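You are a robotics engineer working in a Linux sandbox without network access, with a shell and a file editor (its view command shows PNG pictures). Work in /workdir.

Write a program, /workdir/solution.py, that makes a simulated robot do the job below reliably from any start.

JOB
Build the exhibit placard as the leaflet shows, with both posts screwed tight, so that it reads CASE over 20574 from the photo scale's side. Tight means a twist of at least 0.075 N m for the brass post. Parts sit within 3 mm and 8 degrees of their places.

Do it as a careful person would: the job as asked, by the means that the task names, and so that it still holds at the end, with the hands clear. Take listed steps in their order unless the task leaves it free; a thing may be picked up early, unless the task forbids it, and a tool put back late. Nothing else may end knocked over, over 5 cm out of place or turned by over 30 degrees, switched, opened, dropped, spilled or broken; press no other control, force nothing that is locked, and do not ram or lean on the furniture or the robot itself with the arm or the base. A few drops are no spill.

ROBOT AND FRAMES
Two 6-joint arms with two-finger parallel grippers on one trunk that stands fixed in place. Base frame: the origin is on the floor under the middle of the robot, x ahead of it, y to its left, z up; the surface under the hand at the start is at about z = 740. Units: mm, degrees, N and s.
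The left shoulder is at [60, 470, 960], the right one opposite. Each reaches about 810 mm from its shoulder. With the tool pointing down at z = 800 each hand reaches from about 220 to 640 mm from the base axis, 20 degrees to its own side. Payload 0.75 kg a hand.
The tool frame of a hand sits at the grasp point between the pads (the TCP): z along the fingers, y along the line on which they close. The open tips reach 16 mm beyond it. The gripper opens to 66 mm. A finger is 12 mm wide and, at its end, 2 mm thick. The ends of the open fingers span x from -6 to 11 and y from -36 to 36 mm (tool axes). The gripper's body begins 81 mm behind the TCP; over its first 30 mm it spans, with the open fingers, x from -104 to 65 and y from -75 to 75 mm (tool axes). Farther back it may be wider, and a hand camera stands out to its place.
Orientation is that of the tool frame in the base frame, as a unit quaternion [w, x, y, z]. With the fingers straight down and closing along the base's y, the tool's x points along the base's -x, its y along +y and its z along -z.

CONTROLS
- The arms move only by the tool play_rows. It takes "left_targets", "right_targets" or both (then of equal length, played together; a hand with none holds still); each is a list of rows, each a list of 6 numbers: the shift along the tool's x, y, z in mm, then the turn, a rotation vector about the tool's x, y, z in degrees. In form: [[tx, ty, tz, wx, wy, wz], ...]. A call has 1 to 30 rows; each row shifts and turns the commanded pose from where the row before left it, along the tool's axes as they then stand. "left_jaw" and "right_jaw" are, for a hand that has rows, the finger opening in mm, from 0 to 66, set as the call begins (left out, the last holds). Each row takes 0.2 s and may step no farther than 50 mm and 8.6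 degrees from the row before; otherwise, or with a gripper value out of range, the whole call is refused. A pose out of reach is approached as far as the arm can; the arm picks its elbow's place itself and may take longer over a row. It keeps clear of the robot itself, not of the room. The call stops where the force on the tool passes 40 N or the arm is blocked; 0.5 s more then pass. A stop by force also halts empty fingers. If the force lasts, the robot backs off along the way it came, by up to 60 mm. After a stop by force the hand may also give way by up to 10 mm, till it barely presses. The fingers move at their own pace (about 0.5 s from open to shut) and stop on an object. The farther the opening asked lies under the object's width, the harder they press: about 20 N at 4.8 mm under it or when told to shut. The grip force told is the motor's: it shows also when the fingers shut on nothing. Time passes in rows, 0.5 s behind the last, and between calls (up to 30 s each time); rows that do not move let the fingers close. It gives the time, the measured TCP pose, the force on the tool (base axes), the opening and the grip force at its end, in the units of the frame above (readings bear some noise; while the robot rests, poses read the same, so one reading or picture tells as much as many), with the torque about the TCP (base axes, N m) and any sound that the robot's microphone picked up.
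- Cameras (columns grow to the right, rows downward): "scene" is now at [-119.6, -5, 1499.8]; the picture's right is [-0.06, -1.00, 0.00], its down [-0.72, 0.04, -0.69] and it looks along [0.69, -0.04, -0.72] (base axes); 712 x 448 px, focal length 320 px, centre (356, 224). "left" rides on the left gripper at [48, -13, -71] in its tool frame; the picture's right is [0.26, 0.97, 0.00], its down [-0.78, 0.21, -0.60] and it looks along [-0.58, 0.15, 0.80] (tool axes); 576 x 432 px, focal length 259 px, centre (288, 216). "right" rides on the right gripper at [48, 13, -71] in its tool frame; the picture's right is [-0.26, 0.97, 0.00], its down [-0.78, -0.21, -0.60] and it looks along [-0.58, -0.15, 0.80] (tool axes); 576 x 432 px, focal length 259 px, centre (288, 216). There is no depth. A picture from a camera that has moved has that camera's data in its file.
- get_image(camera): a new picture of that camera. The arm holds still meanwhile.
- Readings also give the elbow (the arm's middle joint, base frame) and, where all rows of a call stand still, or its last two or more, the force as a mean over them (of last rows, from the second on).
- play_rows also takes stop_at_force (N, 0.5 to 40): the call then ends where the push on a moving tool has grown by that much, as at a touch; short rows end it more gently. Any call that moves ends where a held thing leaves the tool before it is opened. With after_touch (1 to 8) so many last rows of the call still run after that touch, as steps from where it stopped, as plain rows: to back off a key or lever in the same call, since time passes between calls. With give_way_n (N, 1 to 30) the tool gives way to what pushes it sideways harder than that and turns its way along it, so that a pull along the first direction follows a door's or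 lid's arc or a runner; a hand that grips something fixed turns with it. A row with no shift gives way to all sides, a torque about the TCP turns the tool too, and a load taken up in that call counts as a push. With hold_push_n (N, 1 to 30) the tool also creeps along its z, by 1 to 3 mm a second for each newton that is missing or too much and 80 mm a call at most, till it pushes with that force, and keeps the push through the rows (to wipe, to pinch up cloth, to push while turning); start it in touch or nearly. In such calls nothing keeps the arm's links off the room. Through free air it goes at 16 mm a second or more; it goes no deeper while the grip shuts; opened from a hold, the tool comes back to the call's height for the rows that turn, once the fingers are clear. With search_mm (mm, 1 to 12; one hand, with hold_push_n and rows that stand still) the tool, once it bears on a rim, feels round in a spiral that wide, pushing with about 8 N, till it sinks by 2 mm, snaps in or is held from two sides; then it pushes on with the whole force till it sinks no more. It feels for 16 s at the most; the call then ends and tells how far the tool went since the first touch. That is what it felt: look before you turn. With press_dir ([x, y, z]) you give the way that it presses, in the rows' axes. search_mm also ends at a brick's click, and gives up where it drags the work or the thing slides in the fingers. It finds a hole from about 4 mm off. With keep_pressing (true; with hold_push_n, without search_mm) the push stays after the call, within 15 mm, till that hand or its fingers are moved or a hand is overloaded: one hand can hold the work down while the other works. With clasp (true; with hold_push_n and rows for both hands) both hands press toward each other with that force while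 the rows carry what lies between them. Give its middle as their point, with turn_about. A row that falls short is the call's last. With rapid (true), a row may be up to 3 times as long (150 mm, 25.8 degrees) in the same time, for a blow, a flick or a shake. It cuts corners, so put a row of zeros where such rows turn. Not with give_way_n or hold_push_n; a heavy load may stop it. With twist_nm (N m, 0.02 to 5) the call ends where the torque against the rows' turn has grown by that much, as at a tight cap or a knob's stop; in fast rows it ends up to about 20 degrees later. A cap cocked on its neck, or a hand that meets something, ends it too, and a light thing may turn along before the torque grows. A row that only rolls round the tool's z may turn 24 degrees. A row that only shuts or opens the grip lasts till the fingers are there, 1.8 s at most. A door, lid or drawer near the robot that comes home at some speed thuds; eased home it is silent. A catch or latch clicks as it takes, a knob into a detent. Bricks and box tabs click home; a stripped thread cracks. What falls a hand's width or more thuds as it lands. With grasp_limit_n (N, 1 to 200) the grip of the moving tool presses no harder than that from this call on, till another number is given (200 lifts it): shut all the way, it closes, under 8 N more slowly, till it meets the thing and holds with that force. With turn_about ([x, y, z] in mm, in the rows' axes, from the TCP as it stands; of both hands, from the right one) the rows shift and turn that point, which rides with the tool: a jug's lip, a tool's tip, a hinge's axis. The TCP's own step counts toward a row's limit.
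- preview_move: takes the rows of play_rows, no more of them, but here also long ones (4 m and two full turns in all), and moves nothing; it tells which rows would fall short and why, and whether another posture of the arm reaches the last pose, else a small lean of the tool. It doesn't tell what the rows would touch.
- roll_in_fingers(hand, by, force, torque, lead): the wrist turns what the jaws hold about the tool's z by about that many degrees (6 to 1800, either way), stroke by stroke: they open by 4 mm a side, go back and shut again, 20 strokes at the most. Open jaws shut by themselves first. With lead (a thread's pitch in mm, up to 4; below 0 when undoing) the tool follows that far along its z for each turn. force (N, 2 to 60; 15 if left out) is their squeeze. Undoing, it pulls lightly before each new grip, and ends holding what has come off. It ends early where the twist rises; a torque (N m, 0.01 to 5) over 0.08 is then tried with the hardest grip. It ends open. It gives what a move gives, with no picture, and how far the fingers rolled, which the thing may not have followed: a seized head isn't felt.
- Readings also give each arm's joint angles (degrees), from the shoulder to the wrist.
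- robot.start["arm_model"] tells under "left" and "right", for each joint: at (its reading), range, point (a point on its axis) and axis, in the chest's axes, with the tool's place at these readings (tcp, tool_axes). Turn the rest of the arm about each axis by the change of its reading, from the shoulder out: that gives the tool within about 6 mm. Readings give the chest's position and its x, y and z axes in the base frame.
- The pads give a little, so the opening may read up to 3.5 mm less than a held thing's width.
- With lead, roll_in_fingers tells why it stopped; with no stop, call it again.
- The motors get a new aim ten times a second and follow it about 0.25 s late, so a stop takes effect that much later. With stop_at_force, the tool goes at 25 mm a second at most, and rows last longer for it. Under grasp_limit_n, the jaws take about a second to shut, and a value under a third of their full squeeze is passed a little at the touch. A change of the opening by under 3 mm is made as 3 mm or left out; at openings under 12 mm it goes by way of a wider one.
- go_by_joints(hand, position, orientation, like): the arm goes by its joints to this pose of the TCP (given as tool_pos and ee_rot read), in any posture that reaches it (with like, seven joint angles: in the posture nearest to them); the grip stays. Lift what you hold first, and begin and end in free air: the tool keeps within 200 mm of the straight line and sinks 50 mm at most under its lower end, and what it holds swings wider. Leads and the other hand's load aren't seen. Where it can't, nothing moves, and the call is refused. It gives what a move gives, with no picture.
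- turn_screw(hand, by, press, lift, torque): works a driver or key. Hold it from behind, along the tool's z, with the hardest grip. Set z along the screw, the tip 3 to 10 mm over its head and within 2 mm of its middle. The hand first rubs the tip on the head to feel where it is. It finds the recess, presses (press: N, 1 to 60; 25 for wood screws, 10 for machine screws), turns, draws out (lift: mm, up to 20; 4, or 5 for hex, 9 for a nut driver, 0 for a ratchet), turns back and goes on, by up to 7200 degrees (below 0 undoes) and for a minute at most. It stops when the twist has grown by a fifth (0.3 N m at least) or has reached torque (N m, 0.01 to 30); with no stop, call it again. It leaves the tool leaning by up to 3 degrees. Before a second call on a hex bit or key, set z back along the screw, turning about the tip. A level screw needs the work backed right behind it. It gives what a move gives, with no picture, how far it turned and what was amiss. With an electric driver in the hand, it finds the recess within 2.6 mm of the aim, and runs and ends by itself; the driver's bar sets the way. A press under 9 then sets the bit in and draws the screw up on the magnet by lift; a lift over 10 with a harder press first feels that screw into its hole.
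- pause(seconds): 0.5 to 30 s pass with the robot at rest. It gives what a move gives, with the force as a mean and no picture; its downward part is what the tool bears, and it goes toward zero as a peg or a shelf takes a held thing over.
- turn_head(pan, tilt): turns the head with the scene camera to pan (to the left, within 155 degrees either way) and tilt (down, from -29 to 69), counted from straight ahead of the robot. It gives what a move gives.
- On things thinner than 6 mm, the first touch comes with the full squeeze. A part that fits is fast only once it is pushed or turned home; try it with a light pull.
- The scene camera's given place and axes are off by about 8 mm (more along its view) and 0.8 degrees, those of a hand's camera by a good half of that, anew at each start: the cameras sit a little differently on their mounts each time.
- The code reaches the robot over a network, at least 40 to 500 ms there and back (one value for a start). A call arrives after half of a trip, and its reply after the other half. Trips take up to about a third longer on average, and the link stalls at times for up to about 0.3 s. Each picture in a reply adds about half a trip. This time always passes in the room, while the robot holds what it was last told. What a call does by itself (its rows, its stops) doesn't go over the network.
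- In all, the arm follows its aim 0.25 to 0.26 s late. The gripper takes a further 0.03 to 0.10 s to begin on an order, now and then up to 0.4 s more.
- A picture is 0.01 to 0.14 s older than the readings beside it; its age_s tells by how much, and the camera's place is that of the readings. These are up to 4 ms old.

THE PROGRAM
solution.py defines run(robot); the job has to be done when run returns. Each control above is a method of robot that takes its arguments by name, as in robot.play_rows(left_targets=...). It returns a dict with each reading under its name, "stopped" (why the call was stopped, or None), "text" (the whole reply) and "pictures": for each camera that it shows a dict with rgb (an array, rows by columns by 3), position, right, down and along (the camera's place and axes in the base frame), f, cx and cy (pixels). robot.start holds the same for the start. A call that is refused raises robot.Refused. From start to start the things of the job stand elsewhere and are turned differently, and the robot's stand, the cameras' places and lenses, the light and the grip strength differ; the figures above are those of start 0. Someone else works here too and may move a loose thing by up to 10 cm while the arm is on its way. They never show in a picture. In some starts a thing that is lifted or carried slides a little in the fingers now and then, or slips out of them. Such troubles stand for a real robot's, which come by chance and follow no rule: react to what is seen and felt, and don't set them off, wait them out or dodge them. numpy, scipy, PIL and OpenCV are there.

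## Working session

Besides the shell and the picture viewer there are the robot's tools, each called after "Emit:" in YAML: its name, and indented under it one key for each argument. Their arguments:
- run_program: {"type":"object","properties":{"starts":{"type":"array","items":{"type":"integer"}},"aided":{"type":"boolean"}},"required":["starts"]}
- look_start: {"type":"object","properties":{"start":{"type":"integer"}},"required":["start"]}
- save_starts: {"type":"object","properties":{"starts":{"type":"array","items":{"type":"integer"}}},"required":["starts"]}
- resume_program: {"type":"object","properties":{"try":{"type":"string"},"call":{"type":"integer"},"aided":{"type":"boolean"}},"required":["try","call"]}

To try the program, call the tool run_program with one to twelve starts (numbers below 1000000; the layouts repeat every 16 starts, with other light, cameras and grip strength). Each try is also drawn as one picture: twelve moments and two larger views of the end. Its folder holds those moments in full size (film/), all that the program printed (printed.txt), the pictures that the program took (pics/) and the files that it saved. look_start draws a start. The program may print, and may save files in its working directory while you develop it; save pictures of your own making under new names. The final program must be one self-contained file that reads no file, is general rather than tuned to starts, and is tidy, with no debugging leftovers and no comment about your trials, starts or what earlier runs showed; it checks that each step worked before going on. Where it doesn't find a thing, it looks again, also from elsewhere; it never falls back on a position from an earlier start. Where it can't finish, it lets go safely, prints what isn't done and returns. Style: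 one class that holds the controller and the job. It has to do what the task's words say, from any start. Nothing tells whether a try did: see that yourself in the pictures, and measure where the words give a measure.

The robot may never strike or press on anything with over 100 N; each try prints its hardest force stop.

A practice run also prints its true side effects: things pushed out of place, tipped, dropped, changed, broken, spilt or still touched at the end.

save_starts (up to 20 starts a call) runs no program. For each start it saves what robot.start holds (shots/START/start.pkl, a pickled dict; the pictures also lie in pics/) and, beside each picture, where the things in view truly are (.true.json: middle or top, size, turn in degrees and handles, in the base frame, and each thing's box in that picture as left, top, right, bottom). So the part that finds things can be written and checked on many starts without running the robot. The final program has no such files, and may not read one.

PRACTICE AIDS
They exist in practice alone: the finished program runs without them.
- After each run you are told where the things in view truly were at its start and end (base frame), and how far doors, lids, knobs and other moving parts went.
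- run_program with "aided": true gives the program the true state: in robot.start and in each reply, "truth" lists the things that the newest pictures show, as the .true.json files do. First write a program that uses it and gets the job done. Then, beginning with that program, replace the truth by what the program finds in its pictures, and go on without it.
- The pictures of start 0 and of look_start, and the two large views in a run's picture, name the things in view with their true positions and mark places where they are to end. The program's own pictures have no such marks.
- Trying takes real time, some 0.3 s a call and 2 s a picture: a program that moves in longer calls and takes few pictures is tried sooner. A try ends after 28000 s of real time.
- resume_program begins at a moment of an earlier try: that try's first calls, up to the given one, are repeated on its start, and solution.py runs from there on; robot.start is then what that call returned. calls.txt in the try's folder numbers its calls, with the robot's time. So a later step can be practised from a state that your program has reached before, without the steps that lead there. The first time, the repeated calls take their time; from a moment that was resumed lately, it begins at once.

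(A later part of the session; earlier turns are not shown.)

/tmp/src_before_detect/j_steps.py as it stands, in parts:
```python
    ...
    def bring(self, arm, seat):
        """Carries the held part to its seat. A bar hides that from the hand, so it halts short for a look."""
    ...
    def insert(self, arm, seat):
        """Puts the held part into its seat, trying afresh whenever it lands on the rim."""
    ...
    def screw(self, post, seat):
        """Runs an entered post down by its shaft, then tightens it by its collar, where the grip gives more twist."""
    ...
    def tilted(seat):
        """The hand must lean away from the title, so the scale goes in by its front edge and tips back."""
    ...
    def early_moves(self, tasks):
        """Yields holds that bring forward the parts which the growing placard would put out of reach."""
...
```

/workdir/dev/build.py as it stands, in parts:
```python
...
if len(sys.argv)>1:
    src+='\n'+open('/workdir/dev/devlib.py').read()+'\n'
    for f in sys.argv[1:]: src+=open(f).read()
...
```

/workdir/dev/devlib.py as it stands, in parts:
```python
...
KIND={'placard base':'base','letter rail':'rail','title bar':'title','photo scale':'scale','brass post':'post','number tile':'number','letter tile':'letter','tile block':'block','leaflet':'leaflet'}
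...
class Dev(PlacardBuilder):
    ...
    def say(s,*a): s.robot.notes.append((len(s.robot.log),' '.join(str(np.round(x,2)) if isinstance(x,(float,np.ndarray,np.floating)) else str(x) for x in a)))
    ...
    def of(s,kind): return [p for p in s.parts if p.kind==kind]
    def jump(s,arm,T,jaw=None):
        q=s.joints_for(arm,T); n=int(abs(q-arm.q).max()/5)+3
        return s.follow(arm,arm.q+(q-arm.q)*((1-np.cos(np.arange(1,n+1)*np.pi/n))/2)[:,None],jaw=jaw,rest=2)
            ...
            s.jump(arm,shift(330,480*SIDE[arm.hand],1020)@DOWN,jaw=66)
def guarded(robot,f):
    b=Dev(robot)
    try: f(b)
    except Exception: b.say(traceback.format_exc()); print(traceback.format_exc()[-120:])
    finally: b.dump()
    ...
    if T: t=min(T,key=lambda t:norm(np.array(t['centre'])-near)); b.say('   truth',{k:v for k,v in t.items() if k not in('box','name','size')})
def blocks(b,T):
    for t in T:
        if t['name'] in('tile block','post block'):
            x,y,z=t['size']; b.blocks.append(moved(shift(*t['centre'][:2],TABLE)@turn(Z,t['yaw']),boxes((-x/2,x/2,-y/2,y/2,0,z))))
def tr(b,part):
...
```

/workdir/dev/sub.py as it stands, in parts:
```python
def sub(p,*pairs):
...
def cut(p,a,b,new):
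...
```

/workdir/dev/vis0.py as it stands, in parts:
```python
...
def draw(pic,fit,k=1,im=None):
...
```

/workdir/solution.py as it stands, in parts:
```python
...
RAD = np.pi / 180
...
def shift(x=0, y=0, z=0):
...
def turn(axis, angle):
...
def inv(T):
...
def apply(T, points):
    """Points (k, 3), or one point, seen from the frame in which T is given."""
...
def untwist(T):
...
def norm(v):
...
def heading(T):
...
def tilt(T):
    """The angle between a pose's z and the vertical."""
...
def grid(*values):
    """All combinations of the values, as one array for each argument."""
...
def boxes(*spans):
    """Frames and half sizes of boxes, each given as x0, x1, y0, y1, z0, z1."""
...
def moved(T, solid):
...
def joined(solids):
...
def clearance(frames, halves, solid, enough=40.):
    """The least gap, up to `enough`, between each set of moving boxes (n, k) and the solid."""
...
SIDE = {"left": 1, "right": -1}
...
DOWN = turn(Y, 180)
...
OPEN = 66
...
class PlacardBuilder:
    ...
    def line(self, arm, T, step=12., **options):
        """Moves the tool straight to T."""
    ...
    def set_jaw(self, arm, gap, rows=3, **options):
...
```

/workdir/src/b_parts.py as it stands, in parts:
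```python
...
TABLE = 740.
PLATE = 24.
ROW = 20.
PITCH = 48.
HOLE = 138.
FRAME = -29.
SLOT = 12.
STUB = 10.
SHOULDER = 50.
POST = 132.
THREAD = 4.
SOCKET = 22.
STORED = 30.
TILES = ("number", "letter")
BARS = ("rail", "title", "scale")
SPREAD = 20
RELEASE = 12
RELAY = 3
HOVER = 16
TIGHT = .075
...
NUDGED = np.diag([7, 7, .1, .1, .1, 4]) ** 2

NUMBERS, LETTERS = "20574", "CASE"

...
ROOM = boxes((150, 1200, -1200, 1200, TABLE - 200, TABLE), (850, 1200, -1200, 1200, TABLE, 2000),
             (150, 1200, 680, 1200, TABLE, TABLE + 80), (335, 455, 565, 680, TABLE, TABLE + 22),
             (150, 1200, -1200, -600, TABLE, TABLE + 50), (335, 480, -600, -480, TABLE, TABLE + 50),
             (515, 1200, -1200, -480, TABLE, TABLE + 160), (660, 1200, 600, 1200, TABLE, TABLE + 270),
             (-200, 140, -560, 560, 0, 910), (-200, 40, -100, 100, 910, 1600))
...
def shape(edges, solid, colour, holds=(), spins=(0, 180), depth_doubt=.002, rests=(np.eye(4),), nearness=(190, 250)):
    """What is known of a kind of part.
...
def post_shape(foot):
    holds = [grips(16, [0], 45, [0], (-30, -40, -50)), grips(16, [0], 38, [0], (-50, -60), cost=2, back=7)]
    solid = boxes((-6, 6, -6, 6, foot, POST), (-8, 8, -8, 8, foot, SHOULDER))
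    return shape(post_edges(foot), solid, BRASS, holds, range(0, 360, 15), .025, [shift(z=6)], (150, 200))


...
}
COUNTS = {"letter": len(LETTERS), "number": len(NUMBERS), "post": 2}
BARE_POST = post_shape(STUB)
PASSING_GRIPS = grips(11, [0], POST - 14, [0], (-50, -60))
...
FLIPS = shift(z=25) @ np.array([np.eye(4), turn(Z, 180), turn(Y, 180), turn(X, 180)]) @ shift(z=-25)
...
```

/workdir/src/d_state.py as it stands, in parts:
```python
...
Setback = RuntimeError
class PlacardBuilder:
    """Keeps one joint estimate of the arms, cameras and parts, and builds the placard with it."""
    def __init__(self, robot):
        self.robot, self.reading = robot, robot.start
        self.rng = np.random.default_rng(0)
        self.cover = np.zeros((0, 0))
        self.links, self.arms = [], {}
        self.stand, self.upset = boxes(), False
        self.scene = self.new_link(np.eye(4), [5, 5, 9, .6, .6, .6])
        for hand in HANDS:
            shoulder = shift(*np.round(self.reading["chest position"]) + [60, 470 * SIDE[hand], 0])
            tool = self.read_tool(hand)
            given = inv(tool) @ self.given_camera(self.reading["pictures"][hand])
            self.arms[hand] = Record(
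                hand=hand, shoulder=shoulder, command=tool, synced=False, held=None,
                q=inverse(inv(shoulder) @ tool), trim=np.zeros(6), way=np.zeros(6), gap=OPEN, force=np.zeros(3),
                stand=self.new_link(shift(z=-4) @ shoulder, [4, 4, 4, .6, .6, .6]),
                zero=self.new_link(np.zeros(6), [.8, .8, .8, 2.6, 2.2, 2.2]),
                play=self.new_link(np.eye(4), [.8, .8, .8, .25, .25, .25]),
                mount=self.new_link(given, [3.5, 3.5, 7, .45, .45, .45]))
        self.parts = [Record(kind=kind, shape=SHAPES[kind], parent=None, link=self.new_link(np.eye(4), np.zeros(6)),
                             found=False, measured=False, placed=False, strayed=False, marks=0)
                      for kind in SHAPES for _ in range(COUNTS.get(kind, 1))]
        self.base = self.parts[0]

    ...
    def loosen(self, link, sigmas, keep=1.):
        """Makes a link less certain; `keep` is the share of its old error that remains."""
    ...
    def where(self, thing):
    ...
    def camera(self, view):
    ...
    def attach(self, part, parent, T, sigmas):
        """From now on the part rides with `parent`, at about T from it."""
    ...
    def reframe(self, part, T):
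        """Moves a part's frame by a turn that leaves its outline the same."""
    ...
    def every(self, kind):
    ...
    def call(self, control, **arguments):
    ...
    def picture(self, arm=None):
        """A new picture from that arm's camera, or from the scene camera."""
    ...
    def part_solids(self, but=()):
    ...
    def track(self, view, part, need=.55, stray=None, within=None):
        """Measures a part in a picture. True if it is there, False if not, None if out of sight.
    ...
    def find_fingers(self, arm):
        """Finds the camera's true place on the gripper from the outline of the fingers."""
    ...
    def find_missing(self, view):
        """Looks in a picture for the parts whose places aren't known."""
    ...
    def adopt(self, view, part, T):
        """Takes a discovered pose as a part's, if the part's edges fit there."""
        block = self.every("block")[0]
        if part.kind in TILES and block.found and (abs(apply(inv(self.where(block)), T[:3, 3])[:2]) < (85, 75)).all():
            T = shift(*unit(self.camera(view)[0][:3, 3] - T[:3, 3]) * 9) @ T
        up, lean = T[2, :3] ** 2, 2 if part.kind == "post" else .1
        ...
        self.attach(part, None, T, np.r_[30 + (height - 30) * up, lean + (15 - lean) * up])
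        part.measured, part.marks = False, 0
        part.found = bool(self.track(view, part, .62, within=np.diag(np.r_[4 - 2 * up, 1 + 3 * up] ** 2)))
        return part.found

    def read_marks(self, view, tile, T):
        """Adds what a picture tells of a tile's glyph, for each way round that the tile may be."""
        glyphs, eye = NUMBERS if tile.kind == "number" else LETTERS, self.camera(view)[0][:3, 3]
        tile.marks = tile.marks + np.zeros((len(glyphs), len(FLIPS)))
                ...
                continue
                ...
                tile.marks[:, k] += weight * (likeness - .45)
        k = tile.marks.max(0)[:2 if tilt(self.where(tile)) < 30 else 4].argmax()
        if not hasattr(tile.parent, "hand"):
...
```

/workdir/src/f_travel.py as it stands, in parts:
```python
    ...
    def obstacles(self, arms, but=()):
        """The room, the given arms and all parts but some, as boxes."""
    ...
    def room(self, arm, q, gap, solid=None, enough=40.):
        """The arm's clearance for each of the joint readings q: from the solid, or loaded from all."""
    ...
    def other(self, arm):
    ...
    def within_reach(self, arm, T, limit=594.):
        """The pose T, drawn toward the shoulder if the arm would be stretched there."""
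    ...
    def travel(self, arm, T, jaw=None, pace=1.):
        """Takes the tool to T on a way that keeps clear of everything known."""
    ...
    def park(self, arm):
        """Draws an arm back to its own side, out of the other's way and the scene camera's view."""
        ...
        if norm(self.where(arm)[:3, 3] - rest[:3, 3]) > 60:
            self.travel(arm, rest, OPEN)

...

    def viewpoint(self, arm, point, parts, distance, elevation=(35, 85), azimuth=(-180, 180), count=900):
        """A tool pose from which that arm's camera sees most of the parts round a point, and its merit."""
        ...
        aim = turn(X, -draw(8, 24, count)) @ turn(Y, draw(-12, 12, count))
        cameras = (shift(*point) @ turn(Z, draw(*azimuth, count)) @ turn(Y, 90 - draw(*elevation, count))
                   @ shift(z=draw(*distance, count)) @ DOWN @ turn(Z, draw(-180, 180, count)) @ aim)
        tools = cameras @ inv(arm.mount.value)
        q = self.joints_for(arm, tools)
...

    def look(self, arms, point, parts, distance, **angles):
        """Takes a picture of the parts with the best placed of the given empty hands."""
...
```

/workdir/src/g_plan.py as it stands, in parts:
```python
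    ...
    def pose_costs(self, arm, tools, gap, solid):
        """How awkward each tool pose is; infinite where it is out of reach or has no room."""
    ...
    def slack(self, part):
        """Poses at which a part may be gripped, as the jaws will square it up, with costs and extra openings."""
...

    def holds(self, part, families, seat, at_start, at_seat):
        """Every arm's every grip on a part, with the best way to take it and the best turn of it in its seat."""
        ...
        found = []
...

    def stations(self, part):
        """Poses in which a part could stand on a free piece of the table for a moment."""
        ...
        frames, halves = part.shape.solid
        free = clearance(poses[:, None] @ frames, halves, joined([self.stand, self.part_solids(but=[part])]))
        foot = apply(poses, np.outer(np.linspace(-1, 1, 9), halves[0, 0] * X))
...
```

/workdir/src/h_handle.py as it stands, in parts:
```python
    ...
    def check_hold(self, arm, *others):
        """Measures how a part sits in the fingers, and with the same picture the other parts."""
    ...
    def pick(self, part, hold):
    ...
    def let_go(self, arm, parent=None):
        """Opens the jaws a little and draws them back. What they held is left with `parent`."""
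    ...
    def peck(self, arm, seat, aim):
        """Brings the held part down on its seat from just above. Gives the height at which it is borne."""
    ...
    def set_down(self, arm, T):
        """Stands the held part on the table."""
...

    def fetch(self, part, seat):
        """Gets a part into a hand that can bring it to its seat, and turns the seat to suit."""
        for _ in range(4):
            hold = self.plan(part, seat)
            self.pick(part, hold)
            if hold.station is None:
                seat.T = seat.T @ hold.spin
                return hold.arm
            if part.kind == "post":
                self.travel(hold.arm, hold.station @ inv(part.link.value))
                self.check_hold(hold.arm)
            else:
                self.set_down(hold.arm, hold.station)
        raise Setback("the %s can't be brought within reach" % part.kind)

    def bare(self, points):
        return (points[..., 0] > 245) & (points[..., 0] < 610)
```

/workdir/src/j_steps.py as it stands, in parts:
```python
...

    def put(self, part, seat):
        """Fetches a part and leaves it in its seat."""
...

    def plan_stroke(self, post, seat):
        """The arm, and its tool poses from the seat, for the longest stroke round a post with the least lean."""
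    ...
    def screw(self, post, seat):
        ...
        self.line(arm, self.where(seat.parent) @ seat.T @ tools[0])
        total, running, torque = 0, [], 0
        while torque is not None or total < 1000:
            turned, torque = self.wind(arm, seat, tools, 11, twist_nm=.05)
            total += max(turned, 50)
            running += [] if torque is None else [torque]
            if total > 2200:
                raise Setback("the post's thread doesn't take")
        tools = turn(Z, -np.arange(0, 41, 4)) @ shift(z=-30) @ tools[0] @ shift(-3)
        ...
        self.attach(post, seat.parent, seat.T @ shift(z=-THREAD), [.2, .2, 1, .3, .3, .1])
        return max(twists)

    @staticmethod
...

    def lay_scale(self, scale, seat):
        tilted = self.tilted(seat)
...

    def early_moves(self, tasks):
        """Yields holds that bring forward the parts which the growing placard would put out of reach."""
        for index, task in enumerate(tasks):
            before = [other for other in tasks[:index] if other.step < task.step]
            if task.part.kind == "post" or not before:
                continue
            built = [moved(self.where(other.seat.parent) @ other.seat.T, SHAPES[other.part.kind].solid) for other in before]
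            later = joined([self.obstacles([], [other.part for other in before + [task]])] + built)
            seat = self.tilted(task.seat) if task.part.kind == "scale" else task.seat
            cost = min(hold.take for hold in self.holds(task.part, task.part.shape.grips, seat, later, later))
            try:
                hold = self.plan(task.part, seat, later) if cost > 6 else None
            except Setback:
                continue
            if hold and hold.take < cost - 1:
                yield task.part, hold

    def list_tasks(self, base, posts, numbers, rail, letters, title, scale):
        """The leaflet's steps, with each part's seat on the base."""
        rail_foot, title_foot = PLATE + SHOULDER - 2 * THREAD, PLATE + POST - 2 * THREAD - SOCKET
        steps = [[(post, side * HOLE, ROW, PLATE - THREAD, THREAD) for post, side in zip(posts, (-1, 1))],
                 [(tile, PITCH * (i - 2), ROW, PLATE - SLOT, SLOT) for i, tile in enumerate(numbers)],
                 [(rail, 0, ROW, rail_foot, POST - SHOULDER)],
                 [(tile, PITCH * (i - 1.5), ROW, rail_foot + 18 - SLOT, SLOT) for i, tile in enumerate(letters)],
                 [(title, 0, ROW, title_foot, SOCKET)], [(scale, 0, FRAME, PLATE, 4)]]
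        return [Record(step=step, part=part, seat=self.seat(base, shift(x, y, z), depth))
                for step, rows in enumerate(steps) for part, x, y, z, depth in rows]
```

```bash
cd /workdir && cat > /tmp/ed3.py <<'E'
import sys; sys.path.insert(0,'/workdir/dev')
from sub import *
sub('src/b_parts.py',("boxes((-6, 6, -6, 6, foot, POST)","boxes((-6, 6, -6, 6, foot - STUB, POST)"),('NUMBERS, LETTERS = "20574", "CASE"','TEXT = {"number": "20574", "letter": "CASE"}'),
('COUNTS = {"letter": len(LETTERS), "number": len(NUMBERS), "post": 2}','COUNTS = {"letter": 4, "number": 5, "post": 2}\nSCENERY = ("leaflet", "block")'),
('TILES = ("number", "letter")\n',''),('BARS = ("rail"','TILES = ("number", "letter")\nBARS = ("rail"'))
sub('src/d_state.py',('NUMBERS if tile.kind == "number" else LETTERS','TEXT[tile.kind]'),
("found=False, measured=False, placed=False, strayed=False, marks=0)","found=False, measured=False, placed=False, strayed=False, marks=0, looks=0, failures=0,\n                             turned=0, twist=0)"),
("part.measured, part.marks = False, 0","part.measured, part.marks, part.looks = False, 0, 0"),
("self.track(view, part, .62, within","self.track(view, part, .7 if view.arm else .62, within"))
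cut('src/d_state.py','        k = tile.marks.max(0)','','''
    def read_row(self, kind):
        """Gives each tile of a kind its place in the text, the flip that rights it, and how sure those are."""
        tiles = self.every(kind)
        marks = np.array([tile.marks + np.zeros((len(tiles), len(FLIPS))) for tile in tiles])
        marks[[tilt(self.where(tile)) < 30 for tile in tiles], :, 2:] = -9
        orders = np.array(list(itertools.permutations(range(len(tiles)))))
        totals = marks.max(2)[np.arange(len(tiles)), orders].sum(1)
        for i, (tile, place) in enumerate(zip(tiles, orders[totals.argmax()])):
            second, first = np.sort(marks[i, place])[-2:]
            tile.place, tile.flip = place, marks[i, place].argmax()
            tile.sureness = min(first - second, totals.max() - totals[orders[:, i] != place].max(), first + .1)
        return sorted(tiles, key=lambda tile: tile.place)
''')
sub('src/f_travel.py',("            self.travel(arm, rest, OPEN)","            self.travel(arm, rest, None if arm.held else OPEN)"),
("def viewpoint(self, arm, point, parts, distance, elevation=(35, 85), azimuth=(-180, 180), count=900):","def viewpoint(self, arm, point, parts, distance, elevation, sides, width, count=900):"),
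("turn(Z, draw(*azimuth, count)) @ turn(Y, 90 - draw(*elevation, count))\n                   @ shift","turn(Z, self.rng.choice(sides, count) + draw(-width, width, count))\n                   @ turn(Y, 90 - draw(*elevation, count)) @ shift"),
(" @ DOWN @ turn(Z, draw(-180, 180, count)) @ aim)"," @ DOWN\n                   @ turn(Z, draw(-180, 180, count)) @ aim)"))
cut('src/f_travel.py','    def look(','','''    def look(self, point, parts, distance, elevation=(35, 85), sides=(0,), width=180, arms=None):
        """Takes a picture of the parts with the best placed empty hand, from near the given sides if it can."""
        arms = arms or [arm for arm in self.arms.values() if not arm.held]
        for more in range(4):
            ranges = np.multiply(distance, (1, 1 + .4 * more)), np.add(elevation, (-4 * more, 8 * more)).clip(15, 88)
            choices = [(*self.viewpoint(arm, point, parts, *ranges, sides, width + 35 * more), arm) for arm in arms]
            T, _, arm = max(choices, key=lambda choice: choice[1], default=[None] * 3)
            if T is not None:
                self.park(self.other(arm))
                self.travel(arm, T, OPEN)
                return self.picture(arm)
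        return None

''')
open('/workdir/src/f_u_survey.py','w').write('''    # ------------------------------------------------------------ finding the parts

    def calibrate(self):
        """Shows each hand camera its own fingers against the wall."""
        for arm in self.arms.values():
            self.park(arm)
        for arm in self.arms.values():
            self.travel(arm, shift(480, 430 * SIDE[arm.hand], 1130) @ turn(Y, -75) @ DOWN)
            for gap in (66, 46, 26):
                self.set_jaw(arm, gap)
                self.find_fingers(arm)
        self.call("turn_head", pan=0, tilt=50)

    def middle(self, part):
        return (self.where(part) @ part.shape.solid[0][0])[:3, 3]

    def measure_base(self):
        """Looks at the base with each empty hand, which also shows how that arm's readings err."""
        for arm in self.arms.values():
            for distance, x in () if arm.held else (((260, 320), 0), ((180, 240), -90 * SIDE[arm.hand])):
                view = self.look(apply(self.where(self.base), [x, 0, 20]), [self.base], distance, arms=[arm])
                self.base.measured |= bool(view and self.track(view, self.base))
        self.base.found = self.base.measured

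    def inspect(self, part):
        """Looks at a part from nearby. One that isn't there is missing again."""
        part.looks += 1
        angles = {"elevation": (30, 55)} if part.kind == "post" else {}
        if part.kind in TILES and tilt(self.where(part)) < 30:
            angles = {"elevation": (40, 65), "sides": heading(self.where(part)) + np.array([-90, 90]), "width": 50}
        view = self.look(self.middle(part), [part], part.shape.nearness, **angles)
        if view is None:
            return
        if not part.measured:
            self.loosen(part.link, NUDGED * (.05 if part.kind == "post" else 1))
        seen = self.track(view, part, .6, NUDGED if part.measured else None)
        part.found, part.measured = seen is not False, part.measured or bool(seen)
        self.take_in(view, but=part)

    def take_in(self, view, but=None):
        """Measures what else lies near a hand camera, and looks there for what is missing."""
        eye = self.camera(view)[0][:3, 3]
        for part in self.parts:
            wanted = part.found and part is not but and part.parent is None and part.kind not in SCENERY
            if wanted and norm(self.middle(part) - eye) < 280 and self.track(view, part, .75):
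                part.measured |= part.kind not in BARS
        self.find_missing(view)

    def note_parts(self):
        """Rights the tiles' frames by their glyphs, and puts the stand under the two stored posts."""
        for tile in self.read_row("number") + self.read_row("letter"):
            if tile.flip and not tile.placed:
                self.reframe(tile, FLIPS[tile.flip])
                tile.marks, tile.flip = tile.marks[:, np.arange(len(FLIPS)) ^ tile.flip], 0
        feet = [self.where(post)[:2, 3] for post in self.every("post") if post.found and post.parent is None]
        if len(feet) == 2 and norm(feet[0] - feet[1]) < 80:
            angle = np.arctan2(*(feet[0] - feet[1])[::-1]) / RAD
            self.stand = moved(shift(*np.mean(feet, 0), TABLE) @ turn(Z, angle), boxes((-53, 53, -23, 23, 0, 36)))

    def survey(self):
        """Finds every part, measures it from nearby and reads the tiles. What has gone is looked for afresh."""
        for arm in self.arms.values():
            self.park(arm)
        view = self.picture()
        for part in self.parts:
            part.looks = 0
            if part.found and part.parent is None and self.track(view, part, .6) is False:
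                part.found = False
        self.find_missing(view)
        spots = list(np.stack(grid((320, 480, 640), np.linspace(-420, 420, 5), [TABLE]), -1))
        for _ in range(80):
            self.note_parts()
            parts = [part for part in self.parts if part.kind not in SCENERY and not hasattr(part.parent, "hand")]
            missing = [part for part in parts if not part.found]
            unsure = [part for part in parts if part.found and not part.measured and part.looks < 2]
            if not unsure and not missing:
                unsure = [part for part in parts if part.kind in TILES and part.sureness < .2 and part.looks < 4]
            if self.base.found and not self.base.measured:
                self.measure_base()
            elif unsure:
                hands = [self.where(arm)[:3, 3] for arm in self.arms.values()]
                self.inspect(min(unsure, key=lambda part: norm(self.middle(part) - min(hands, key=lambda p: p[2]))))
            elif missing and spots:
                spot = spots.pop(norm(np.array(spots) - self.middle(missing[0])).argmin())
                view = self.look(spot, [], (230, 290), (55, 85))
                if view:
                    self.take_in(view)
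            else:
                break
        if missing:
            raise Setback("the %s can't be found" % missing[0].kind)

''')
cut('src/g_plan.py','    def holds(','    def stations','''    def holds(self, part, arms, families, seat, at_start, at_seat):
        """The arms' every grip on a part, with the best way to take it and the best turn of it in its seat."""
        starts, start_costs, extra = self.slack(part)
        goals = self.where(seat.parent) @ seat.T @ part.shape.spins
        found = []
        for arm, family in itertools.product(arms, families):
            openings = np.minimum(family.width + SPREAD + extra, OPEN)
            take = np.array([self.pose_costs(arm, start @ family.poses, opening, at_start)
                             for start, opening in zip(starts, openings)]) + start_costs[:, None] + family.costs
            give = np.maximum(*[self.pose_costs(arm, shift(z=up) @ goals[:, None] @ family.poses,
                                                family.width + RELEASE, at_seat) for up in (0, seat.depth + HOVER)])
            give += family.costs + (1 - goals[:, None, :3, 0] @ self.where(part)[:3, 0]) / 20
            for i, grip in enumerate(family.poses):
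                first = take[:, i].argmin()
                found.append(Record(arm=arm, grip=grip, width=family.width, opening=openings[first], station=None,
                                    take=0 if arm is part.parent else take[first, i], give=give[:, i].min(),
                                    approach=inv(self.where(part)) @ starts[first] @ grip,
                                    spin=part.shape.spins[give[:, i].argmin()]))
        return found

''')
cut('src/g_plan.py','        free = clearance(poses','','''        around = joined([(ROOM[0][1:], ROOM[1][1:]), self.stand, self.part_solids(but=[part])])
        ends = apply(poses, np.outer((-1, 1), halves[0, 0] * X))
        return poses[(clearance(poses[:, None] @ frames, halves, around) > 22) & (ends[..., 0] > 245).all(1)][:400]

    def plan(self, part, seat, relay=RELAY, later=None):
        """The hold for a part's next move: to its seat, or else to a station on the way there.

        `relay` is the cost of a station. With `later`, the obstacles as they will be at the part's turn,
        the move is always to a station.
        """
        holders = [arm for arm in self.arms.values() if arm is part.parent]
        others = [arm for arm in self.arms.values() if arm is not part.parent]
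        now = self.obstacles([], [part])
        holds = firsts = self.holds(part, others, part.shape.grips, seat, self.obstacles(holders, [part]), later or now)
        if holders and holders[0].width != PASSING_GRIPS.width:
            present = Record(width=holders[0].width, poses=inv(part.link.value)[None], costs=0)
            firsts = self.holds(part, holders, [present], seat, now, now)
            holds += self.holds(part, holders, part.shape.grips, seat, now, now)
        best = min(firsts, key=lambda hold: hold.take + hold.give)
        least = np.inf if later else best.take + best.give
        if part.kind == "post" and not holders and not np.isfinite(least):
            best = min(self.holds(part, others, [PASSING_GRIPS], seat, now, now), key=lambda hold: hold.take)
            best.station, least = shift(330, 0, TABLE + 130) @ turn(Z, -70 * SIDE[best.arm.hand]), best.take
        elif part.kind != "post" and least > relay + min(hold.give for hold in holds):
            stations = self.stations(part)
            onward = np.min([hold.give + self.pose_costs(hold.arm, stations @ hold.grip, hold.width + SPREAD, later or now)
                             for hold in sorted(holds, key=lambda hold: hold.give)[:12]], 0)
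            for hold in sorted(firsts, key=lambda hold: hold.take)[:12]:
                costs = onward + self.pose_costs(hold.arm, stations @ hold.grip, hold.width + RELEASE, now)
                if relay + hold.take + costs.min(initial=np.inf) < least:
                    best = Record(**{**vars(hold), "station": stations[costs.argmin()]})
                    least = relay + hold.take + costs.min()
        if not np.isfinite(least):
            raise Setback("no grip on the %s can be reached" % part.kind)
        return best

''')
cut('src/h_handle.py','    def fetch','','''    def fetch(self, part, seat):
        """Gets a part into a hand that can bring it to its seat, and turns the seat to suit."""
        for moves in range(5):
            hold = self.plan(part, seat, RELAY * (1 + 2 * moves))
            if hold.arm is not part.parent:
                self.pick(part, hold)
            if hold.station is None:
                seat.T = seat.T @ hold.spin
                return hold.arm
            if part.kind == "post":
                self.travel(hold.arm, hold.station @ inv(part.link.value))
                self.check_hold(hold.arm)
            else:
                self.set_down(hold.arm, hold.station)
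        raise Setback("the %s can't be brought within reach" % part.kind)

''')
cut('src/j_steps.py','    def put(','    def plan_stroke','''    def sits(self, part, seat):
        """Whether a part, as last measured, is home in its seat."""
        T = self.where(seat.parent) @ seat.T
        gaps = [untwist(inv(T @ spin) @ self.where(part)) for spin in part.shape.spins]
        gap = min(gaps, key=lambda gap: abs(gap[5]))
        slope = abs(gap[4]) * RAD * part.shape.solid[1][0, 0] * .9
        return norm(gap[:2]) < 5 and gap[2] + slope < (3 if part.kind in ("post", "scale") else 4.5) and abs(gap[3]) < 6

    def confirm(self, arm, part, seat):
        """Checks that a part which was just let go is in its seat, if need be with a second look."""
        part.placed = bool(self.track(self.picture(arm), part, .5)) and self.sits(part, seat)
        if not part.placed:
            view = self.look(self.middle(part), [part, seat.parent], part.shape.nearness, (30, 70))
            if view:
                self.track(view, seat.parent, stray=NUDGED)
                self.loosen(part.link, [3, 3, 3, 5, 2, 2])
                part.found = self.track(view, part, .5) is not False
            part.placed = part.found and self.sits(part, seat)
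        if not part.placed:
            self.attach(part, None, self.where(part), [2, 2, 2, 3, 3, 3])
            raise Setback("the %s isn't in its place" % part.kind)

    def put(self, part, seat):
        """Fetches a part and leaves it in its seat."""
        turned = self.tilted(seat) if part.kind == "scale" else Record(**vars(seat))
        arm = self.fetch(part, turned)
        if part.kind in TILES:
            place = part.place
            self.read_row(part.kind)
            if part.place != place or part.flip:
                raise Setback("the tile was misread")
        if part.kind == "scale":
            self.bring(arm, turned)
            self.peck(arm, turned, (0, 0))
        else:
            self.insert(arm, turned)
        self.let_go(arm, seat.parent)
        if part.kind == "scale":
            self.attach(part, seat.parent, seat.T, [1.5, 1.5, 1.5, 6, 1, .6])
        elif part.kind == "rail" and part.link.value[0, 0] < 0:
            self.reframe(part, turn(Z, 180))
        self.confirm(arm, part, seat)

''')
sub('src/j_steps.py',('''        total, running, torque = 0, [], 0
        while torque is not None or total < 1000:
''','''        running, torque = [], 0
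        while torque is not None or post.turned < 1000:
'''),('''            total += max(turned, 50)
''','''            post.turned += max(turned, 50)
'''),('''            if total > 2200:
''','''            if post.turned > 2400:
                post.placed, post.turned = False, 0
'''),('''        return max(twists)
''','''        post.twist = max(twists)
'''))
cut('src/j_steps.py','    def lay_scale','    def early_moves','')
cut('src/j_steps.py','    def early_moves','','''    def early_moves(self, tasks):
        """Yields holds that bring forward the parts which the growing placard would put out of reach."""
        for index, task in enumerate(tasks):
            before = [other for other in tasks[:index] if other.step < task.step]
            if task.part.kind == "post" or task.part.parent or not before:
                continue
            built = [moved(self.where(other.seat.parent) @ other.seat.T, other.part.shape.solid) for other in before]
            later = joined([self.obstacles([], [other.part for other in before + [task]])] + built)
            seat = self.tilted(task.seat) if task.part.kind == "scale" else task.seat
            holds = self.holds(task.part, self.arms.values(), task.part.shape.grips, seat, later, later)
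            cost = min(hold.take for hold in holds)
            try:
                hold = self.plan(task.part, seat, later=later) if cost > 6 else None
            except Setback:
                continue
            if hold and hold.take < cost - 1:
                yield task.part, hold

    # ------------------------------------------------------------ the job

    def tasks(self):
        """The leaflet's steps, with each part's seat."""
        rail_foot, title_foot = PLATE + SHOULDER - 2 * THREAD, PLATE + POST - 2 * THREAD - SOCKET
        rail, title, scale = (self.every(kind)[0] for kind in BARS)
        posts = sorted(self.every("post"), key=lambda post: post.link.value[0, 3] if post.parent is self.base
                       else -self.where(post)[1, 3] / 1000)
        steps = [[(post, side * HOLE, ROW, PLATE - THREAD, THREAD) for post, side in zip(posts, (-1, 1))],
                 [(tile, PITCH * (tile.place - 2), ROW, PLATE - SLOT, SLOT) for tile in self.read_row("number")],
                 [(rail, 0, ROW, rail_foot, POST - SHOULDER)],
                 [(tile, PITCH * (tile.place - 1.5), ROW, rail_foot + 18 - SLOT, SLOT) for tile in self.read_row("letter")],
                 [(title, 0, ROW, title_foot, SOCKET)], [(scale, 0, FRAME, PLATE, 4)]]
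        tasks = [Record(step=step, part=part, seat=self.seat(self.base, shift(x, y, z), depth))
                 for step, rows in enumerate(steps) for part, x, y, z, depth in rows]
        for task in tasks:
            if task.part.kind == "letter" and rail.placed:
                task.seat.parent, task.seat.T = rail, shift(0, -ROW, -rail_foot) @ task.seat.T
        return tasks

    def open_tasks(self):
        return [task for task in self.tasks() if not task.part.placed or task.part.kind == "post" and not task.part.twist]

    def work(self):
        """Does the open tasks, step by step."""
        cleared = None
        while self.open_tasks():
            tasks = self.open_tasks()
            task = min(tasks, key=lambda task: (task.step, not hasattr(task.part.parent, "hand"), task.part.failures))
            if task.step != cleared and not any(arm.held for arm in self.arms.values()):
                cleared = task.step
                for part, hold in self.early_moves(tasks) if task.step in (0, 2, 3) else ():
                    self.pick(part, hold)
                    self.set_down(hold.arm, hold.station)
            task.part.failures += 1
            if not task.part.placed:
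                self.put(task.part, task.seat)
            if task.part.kind == "post":
                self.screw(task.part, task.seat)

    def review(self):
        """Looks at the finished placard from the front. Gives what is amiss."""
        tasks, amiss = self.tasks(), set()
        for x in (-80, 80):
            near = [task.part for task in tasks if task.part.kind != "post" and task.part.link.value[0, 3] * x > -800]
            view = self.look(apply(self.where(self.base), [x, 0, 70]), near, (190, 240), (25, 45),
                             [heading(self.where(self.base)) - 90], 25)
            if view and self.track(view, self.base, .5, NUDGED):
                amiss |= {part.kind for part in near if self.track(view, part, .4) is False}
        amiss |= {task.part.kind for task in self.tasks() if not self.sits(task.part, task.seat)}
        return ["a %s isn't seen in its place" % kind for kind in sorted(amiss)]

    def recover(self):
        """After a setback, notes what has slipped out and draws the hands back."""
        self.upset = True
        for arm in self.arms.values():
            part = arm.held
            if part and arm.gap < 6:
                self.attach(part, None, self.where(part), np.zeros(6))
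                arm.held, part.found = None, False
            if arm.held:
                self.line(arm, self.within_reach(arm, shift(z=100) @ self.where(arm)))
            elif self.room(arm, arm.q[None], arm.gap)[0] < 20:
                self.set_jaw(arm, min(max(arm.gap + RELEASE, 30), OPEN))
                self.line(arm, self.within_reach(arm, self.where(arm) @ shift(z=-55)))

    def finish(self):
        """Sets down whatever is still held, and draws both hands clear."""
        for arm in self.arms.values():
            try:
                if arm.held:
                    stations = self.stations(arm.held)
                    costs = self.pose_costs(arm, stations @ inv(arm.held.link.value), OPEN, self.obstacles([], [arm.held]))
                    self.set_down(arm, stations[costs.argmin()])
                self.park(arm)
            except (Setback, self.robot.Refused) as trouble:
                print("The %s hand isn't clear: %s." % (arm.hand, trouble))

    def build(self):
        amiss = []
        for attempt in range(16):
            try:
                if attempt:
                    self.recover()
                if not self.base.measured:
                    self.calibrate()
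                self.survey()
                self.work()
                amiss = self.review()
                break
            except (Setback, self.robot.Refused) as trouble:
                print("Setback: %s." % trouble)
        amiss += ["the %s isn't fitted" % task.part.kind for task in self.open_tasks()]
        amiss += ["a post may not be tight" for post in self.every("post") if post.placed and post.twist < TIGHT]
        self.finish()
        print("Not done: %s." % "; ".join(amiss) if amiss else "The placard is built.")


def run(robot):
    PlacardBuilder(robot).build()
''')
cut('dev/devlib.py','    def jump','def guarded','''    def adopt(s,view,part,T):
        r=super().adopt(view,part,T); s.say('ADOPT',view.arm.hand[0] if view.arm else 's',part.kind,part.number,r,T[:3,3].round(),'%.0f %.0f'%(heading(T),tilt(T))); return r
    def plan(s,part,seat,*a,**k):
        h=super().plan(part,seat,*a,**k); s.say('PLAN',part.kind,part.number,h.arm.hand,'w',h.width,'lean %.0f off %.0f'%(np.degrees(np.arctan2(h.grip[2,0],-h.grip[2,2])),norm(untwist(inv(h.grip)@h.approach)[3:])*(part.kind!='post')),'take %.1f give %.1f'%(h.take,h.give),'' if h.station is None else 'station %s %.0f'%(h.station[:2,3].round(),heading(h.station))); return h
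    def check(s,truth):
        out=[]
        for p in s.parts:
            if not p.found: out.append('no-'+p.kind); continue
            T=[t for t in truth if KIND.get(t['name'])==p.kind]
            if not T or p.kind=='leaflet': continue
            c=s.middle(p)[:2]; t=min(T,key=lambda t:norm(c-t['centre'][:2])); d=norm(c-t['centre'][:2]); a=(heading(s.where(p))-t['yaw']+180)%360-180
            if p.kind not in TILES+('base',): a=(a+90)%180-90
            if d>6 or abs(a)>5 and p.kind!='post': out.append('BAD-%s%d(%.0f,%.0f)'%(p.kind,p.number,d,a))
        return out
''')
cut('dev/devlib.py','def blocks','def tr(','')
E
python3 /tmp/ed3.py && cat > dev/e11.py <<'E'
def exp(b):
    b.calibrate()
    try: b.survey()
    finally:
        T={(t['name'],tuple(t['centre'])):t for c in b.robot.log for t in c[2].get('truth',[])}
        b.say('RESULT',b.check(list(T.values())),'pics',sum(c[0]=='get_image' for c in b.robot.log),'sure',np.array([p.sureness for p in b.parts if p.kind in TILES]))
        b.say('TILES',[(p.number,TEXT[p.kind][p.place],b.where(p)[:3,3].round().tolist()) for p in b.parts if p.kind in TILES])
def run(robot): guarded(robot,exp)
E
python3 dev/build.py dev/e11.py && python3 -c "import ast;ast.parse(open('/workdir/solution.py').read())"
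```

```text
(no output)
```

Emit:
run_program:
  starts: [1,2,9,11]
  aided: true

```text
start 1: the program ran to its end; ended at 182 s after 70 calls; force stops 0; side effects: none; picture: runs/019_start1/film.png
truly, at the start (base frame, mm): placard base middle [474.0, 52.0, 754.0], turned -87.0 degrees; number tile middle [307.0, 535.0, 765.0], turned -62.0 degrees; number tile middle [303.0, 402.0, 765.0], turned -69.0 degrees; number tile middle [604.0, 355.0, 765.0], turned 58.0 degrees; number tile middle [307.0, 465.0, 765.0], turned -175.0 degrees; number tile middle [632.0, 13.0, 765.0], turned -100.0 degrees; letter tile middle [613.0, 214.0, 765.0], turned 16.0 degrees; letter tile middle [310.0, 305.0, 765.0], turned 106.0 degrees; letter tile middle [617.0, 273.0, 765.0], turned 8.0 degrees; letter tile middle [290.0, 261.0, 765.0], turned -5.0 degrees; letter rail middle [322.0, 24.0, 749.0], turned -95.0 degrees; title bar middle [565.0, 70.0, 758.0], turned -90.0 degrees; photo scale middle [424.0, -232.0, 748.0], turned -81.0 degrees; brass post middle [634.0, -183.0, 812.0], turned -92.0 degrees; brass post middle [633.0, -243.0, 812.0], turned -92.0 degrees; tile block middle [450.0, 365.0, 748.0], turned -90.0 degrees
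truly, at the end (base frame, mm): placard base middle [474.0, 52.0, 754.0], turned -87.0 degrees; number tile middle [307.0, 535.0, 765.0], turned -62.0 degrees; number tile middle [303.0, 402.0, 765.0], turned -69.0 degrees; number tile middle [604.0, 355.0, 765.0], turned 58.0 degrees; number tile middle [307.0, 465.0, 765.0], turned -175.0 degrees; number tile middle [632.0, 13.0, 765.0], turned -100.0 degrees; letter tile middle [310.0, 305.0, 765.0], turned 106.0 degrees; letter tile middle [290.0, 261.0, 765.0], turned -5.0 degrees; letter rail middle [322.0, 24.0, 749.0], turned -95.0 degrees; title bar middle [565.0, 70.0, 758.0], turned -90.0 degrees; photo scale middle [424.0, -232.0, 748.0], turned -81.0 degrees; brass post middle [635.0, -195.0, 812.0], turned -90.0 degrees; brass post middle [634.0, -255.0, 812.0], turned -90.0 degrees; tile block middle [450.0, 365.0, 748.0], turned -90.0 degrees; powder jar middle [365.0, -505.0, 763.0], turned -90.0 degrees; powder jar middle [365.0, -580.0, 763.0], turned -90.0 degrees

start 2: the program ran to its end; ended at 188 s after 70 calls; force stops 0; side effects: none; picture: runs/019_start2/film.png
truly, at the start (base frame, mm): placard base middle [445.0, 65.0, 754.0], turned -91.0 degrees; number tile middle [594.0, 108.0, 765.0], turned -163.0 degrees; number tile middle [601.0, 478.0, 765.0], turned -16.0 degrees; number tile middle [276.0, 171.0, 765.0], turned 44.0 degrees; number tile middle [495.0, 511.0, 765.0], turned -161.0 degrees; number tile middle [606.0, 24.0, 765.0], turned -68.0 degrees; letter tile middle [638.0, 213.0, 765.0], turned -166.0 degrees; letter tile middle [289.0, 380.0, 765.0], turned 108.0 degrees; letter tile middle [293.0, 253.0, 765.0], turned 137.0 degrees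; letter tile middle [573.0, 283.0, 765.0], turned 133.0 degrees; letter rail middle [350.0, 91.0, 749.0], turned -88.0 degrees; title bar middle [574.0, -262.0, 758.0], turned -96.0 degrees; photo scale middle [329.0, -257.0, 748.0], turned -59.0 degrees; brass post middle [484.0, -211.0, 812.0], turned -76.0 degrees; brass post middle [498.0, -269.0, 812.0], turned -76.0 degrees; tile block middle [450.0, 365.0, 748.0], turned -90.0 degrees
truly, at the end (base frame, mm): placard base middle [445.0, 65.0, 754.0], turned -91.0 degrees; number tile middle [594.0, 108.0, 765.0], turned -163.0 degrees; number tile middle [601.0, 478.0, 765.0], turned -16.0 degrees; number tile middle [276.0, 171.0, 765.0], turned 44.0 degrees; number tile middle [495.0, 511.0, 765.0], turned -161.0 degrees; number tile middle [606.0, 24.0, 765.0], turned -68.0 degrees; letter tile middle [638.0, 213.0, 765.0], turned -166.0 degrees; letter tile middle [289.0, 380.0, 765.0], turned 108.0 degrees; letter tile middle [293.0, 253.0, 765.0], turned 137.0 degrees; letter tile middle [573.0, 283.0, 765.0], turned 133.0 degrees; letter rail middle [350.0, 91.0, 749.0], turned -88.0 degrees; title bar middle [574.0, -262.0, 758.0], turned -96.0 degrees; photo scale middle [329.0, -257.0, 748.0], turned -59.0 degrees; brass post middle [484.0, -211.0, 812.0], turned -76.0 degrees; brass post middle [498.0, -269.0, 812.0], turned -76.0 degrees; tile block middle [450.0, 365.0, 748.0], turned -90.0 degrees

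start 9: the program ran to its end; ended at 176 s after 66 calls; force stops 0; side effects: none; picture: runs/019_start9/film.png
truly, at the start (base frame, mm): placard base middle [459.0, -38.0, 754.0], turned -89.0 degrees; number tile middle [587.0, 369.0, 765.0], turned -116.0 degrees; number tile middle [388.0, 207.0, 772.0], turned -90.0 degrees; number tile middle [638.0, 302.0, 765.0], turned -43.0 degrees; number tile middle [331.0, 163.0, 765.0], turned -158.0 degrees; number tile middle [567.0, 179.0, 765.0], turned -15.0 degrees; letter tile middle [443.0, 441.0, 765.0], turned -96.0 degrees; letter tile middle [318.0, 334.0, 765.0], turned -158.0 degrees; letter tile middle [300.0, 94.0, 765.0], turned 156.0 degrees; letter tile middle [315.0, 245.0, 765.0], turned 159.0 degrees; letter rail middle [307.0, -120.0, 749.0], turned -79.0 degrees; title bar middle [615.0, -53.0, 758.0], turned 88.0 degrees; photo scale middle [398.0, -326.0, 748.0], turned -83.0 degrees; brass post middle [569.0, -314.0, 812.0], turned -57.0 degrees; brass post middle [601.0, -364.0, 812.0], turned -57.0 degrees; tile block middle [450.0, 265.0, 748.0], turned -90.0 degrees
truly, at the end (base frame, mm): placard base middle [459.0, -38.0, 754.0], turned -89.0 degrees; number tile middle [587.0, 369.0, 765.0], turned -116.0 degrees; number tile middle [388.0, 207.0, 772.0], turned -90.0 degrees; number tile middle [638.0, 302.0, 765.0], turned -43.0 degrees; number tile middle [331.0, 163.0, 765.0], turned -158.0 degrees; number tile middle [567.0, 179.0, 765.0], turned -15.0 degrees; letter tile middle [443.0, 441.0, 765.0], turned -96.0 degrees; letter tile middle [318.0, 334.0, 765.0], turned -158.0 degrees; letter tile middle [300.0, 94.0, 765.0], turned 156.0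 degrees; letter tile middle [315.0, 245.0, 765.0], turned 159.0 degrees; letter rail middle [307.0, -120.0, 749.0], turned -79.0 degrees; title bar middle [615.0, -53.0, 758.0], turned 88.0 degrees; photo scale middle [398.0, -326.0, 748.0], turned -83.0 degrees; brass post middle [569.0, -314.0, 812.0], turned -57.0 degrees; brass post middle [601.0, -364.0, 812.0], turned -57.0 degrees; leaflet middle [766.0, 1.0, 873.0], turned -89.0 degrees
e 1072, in travel
    raise Setback("no free way for the %s arm" % arm.hand)
RuntimeError: no free way for the left arm

start 11: the program ran to its end; ended at 175 s after 74 calls; force stops 0; side effects: none; picture: runs/019_start11/film.png
truly, at the start (base frame, mm): placard base middle [436.0, 19.0, 754.0], turned -92.0 degrees; number tile middle [575.0, 259.0, 765.0], turned 129.0 degrees; number tile middle [690.0, 399.0, 765.0], turned -74.0 degrees; number tile middle [616.0, 69.0, 765.0], turned -38.0 degrees; number tile middle [471.0, 498.0, 765.0], turned -39.0 degrees; number tile middle [329.0, 222.0, 765.0], turned 38.0 degrees; letter tile middle [715.0, 279.0, 765.0], turned 124.0 degrees; letter tile middle [288.0, 171.0, 765.0], turned -134.0 degrees; letter tile middle [641.0, 142.0, 765.0], turned -120.0 degrees; letter tile middle [318.0, 287.0, 765.0], turned -73.0 degrees; letter rail middle [340.0, 20.0, 749.0], turned -90.0 degrees; title bar middle [556.0, 33.0, 758.0], turned 84.0 degrees; photo scale middle [417.0, -314.0, 748.0], turned 51.0 degrees; brass post middle [547.0, -232.0, 812.0], turned -78.0 degrees; brass post middle [559.0, -291.0, 812.0], turned -78.0 degrees; post block middle [555.0, -262.0, 758.0], turned -78.0 degrees
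truly, at the end (base frame, mm): placard base middle [436.0, 19.0, 754.0], turned -92.0 degrees; number tile middle [690.0, 399.0, 765.0], turned -74.0 degrees; number tile middle [616.0, 69.0, 765.0], turned -38.0 degrees; number tile middle [471.0, 498.0, 765.0], turned -39.0 degrees; number tile middle [329.0, 222.0, 765.0], turned 38.0 degrees; letter tile middle [715.0, 279.0, 765.0], turned 124.0 degrees; letter tile middle [288.0, 171.0, 765.0], turned -134.0 degrees; letter tile middle [318.0, 287.0, 765.0], turned -73.0 degrees; letter rail middle [340.0, 20.0, 749.0], turned -90.0 degrees; title bar middle [556.0, 33.0, 758.0], turned 84.0 degrees; photo scale middle [417.0, -314.0, 748.0], turned 51.0 degrees; brass post middle [547.0, -232.0, 812.0], turned -78.0 degrees; brass post middle [559.0, -291.0, 812.0], turned -78.0 degrees; post block middle [555.0, -262.0, 758.0], turned -78.0 degrees; powder jar middle [365.0, -555.0, 763.0], turned -90.0 degrees; leaflet middle [795.0, -46.0, 873.0], turned -85.0 degrees
```

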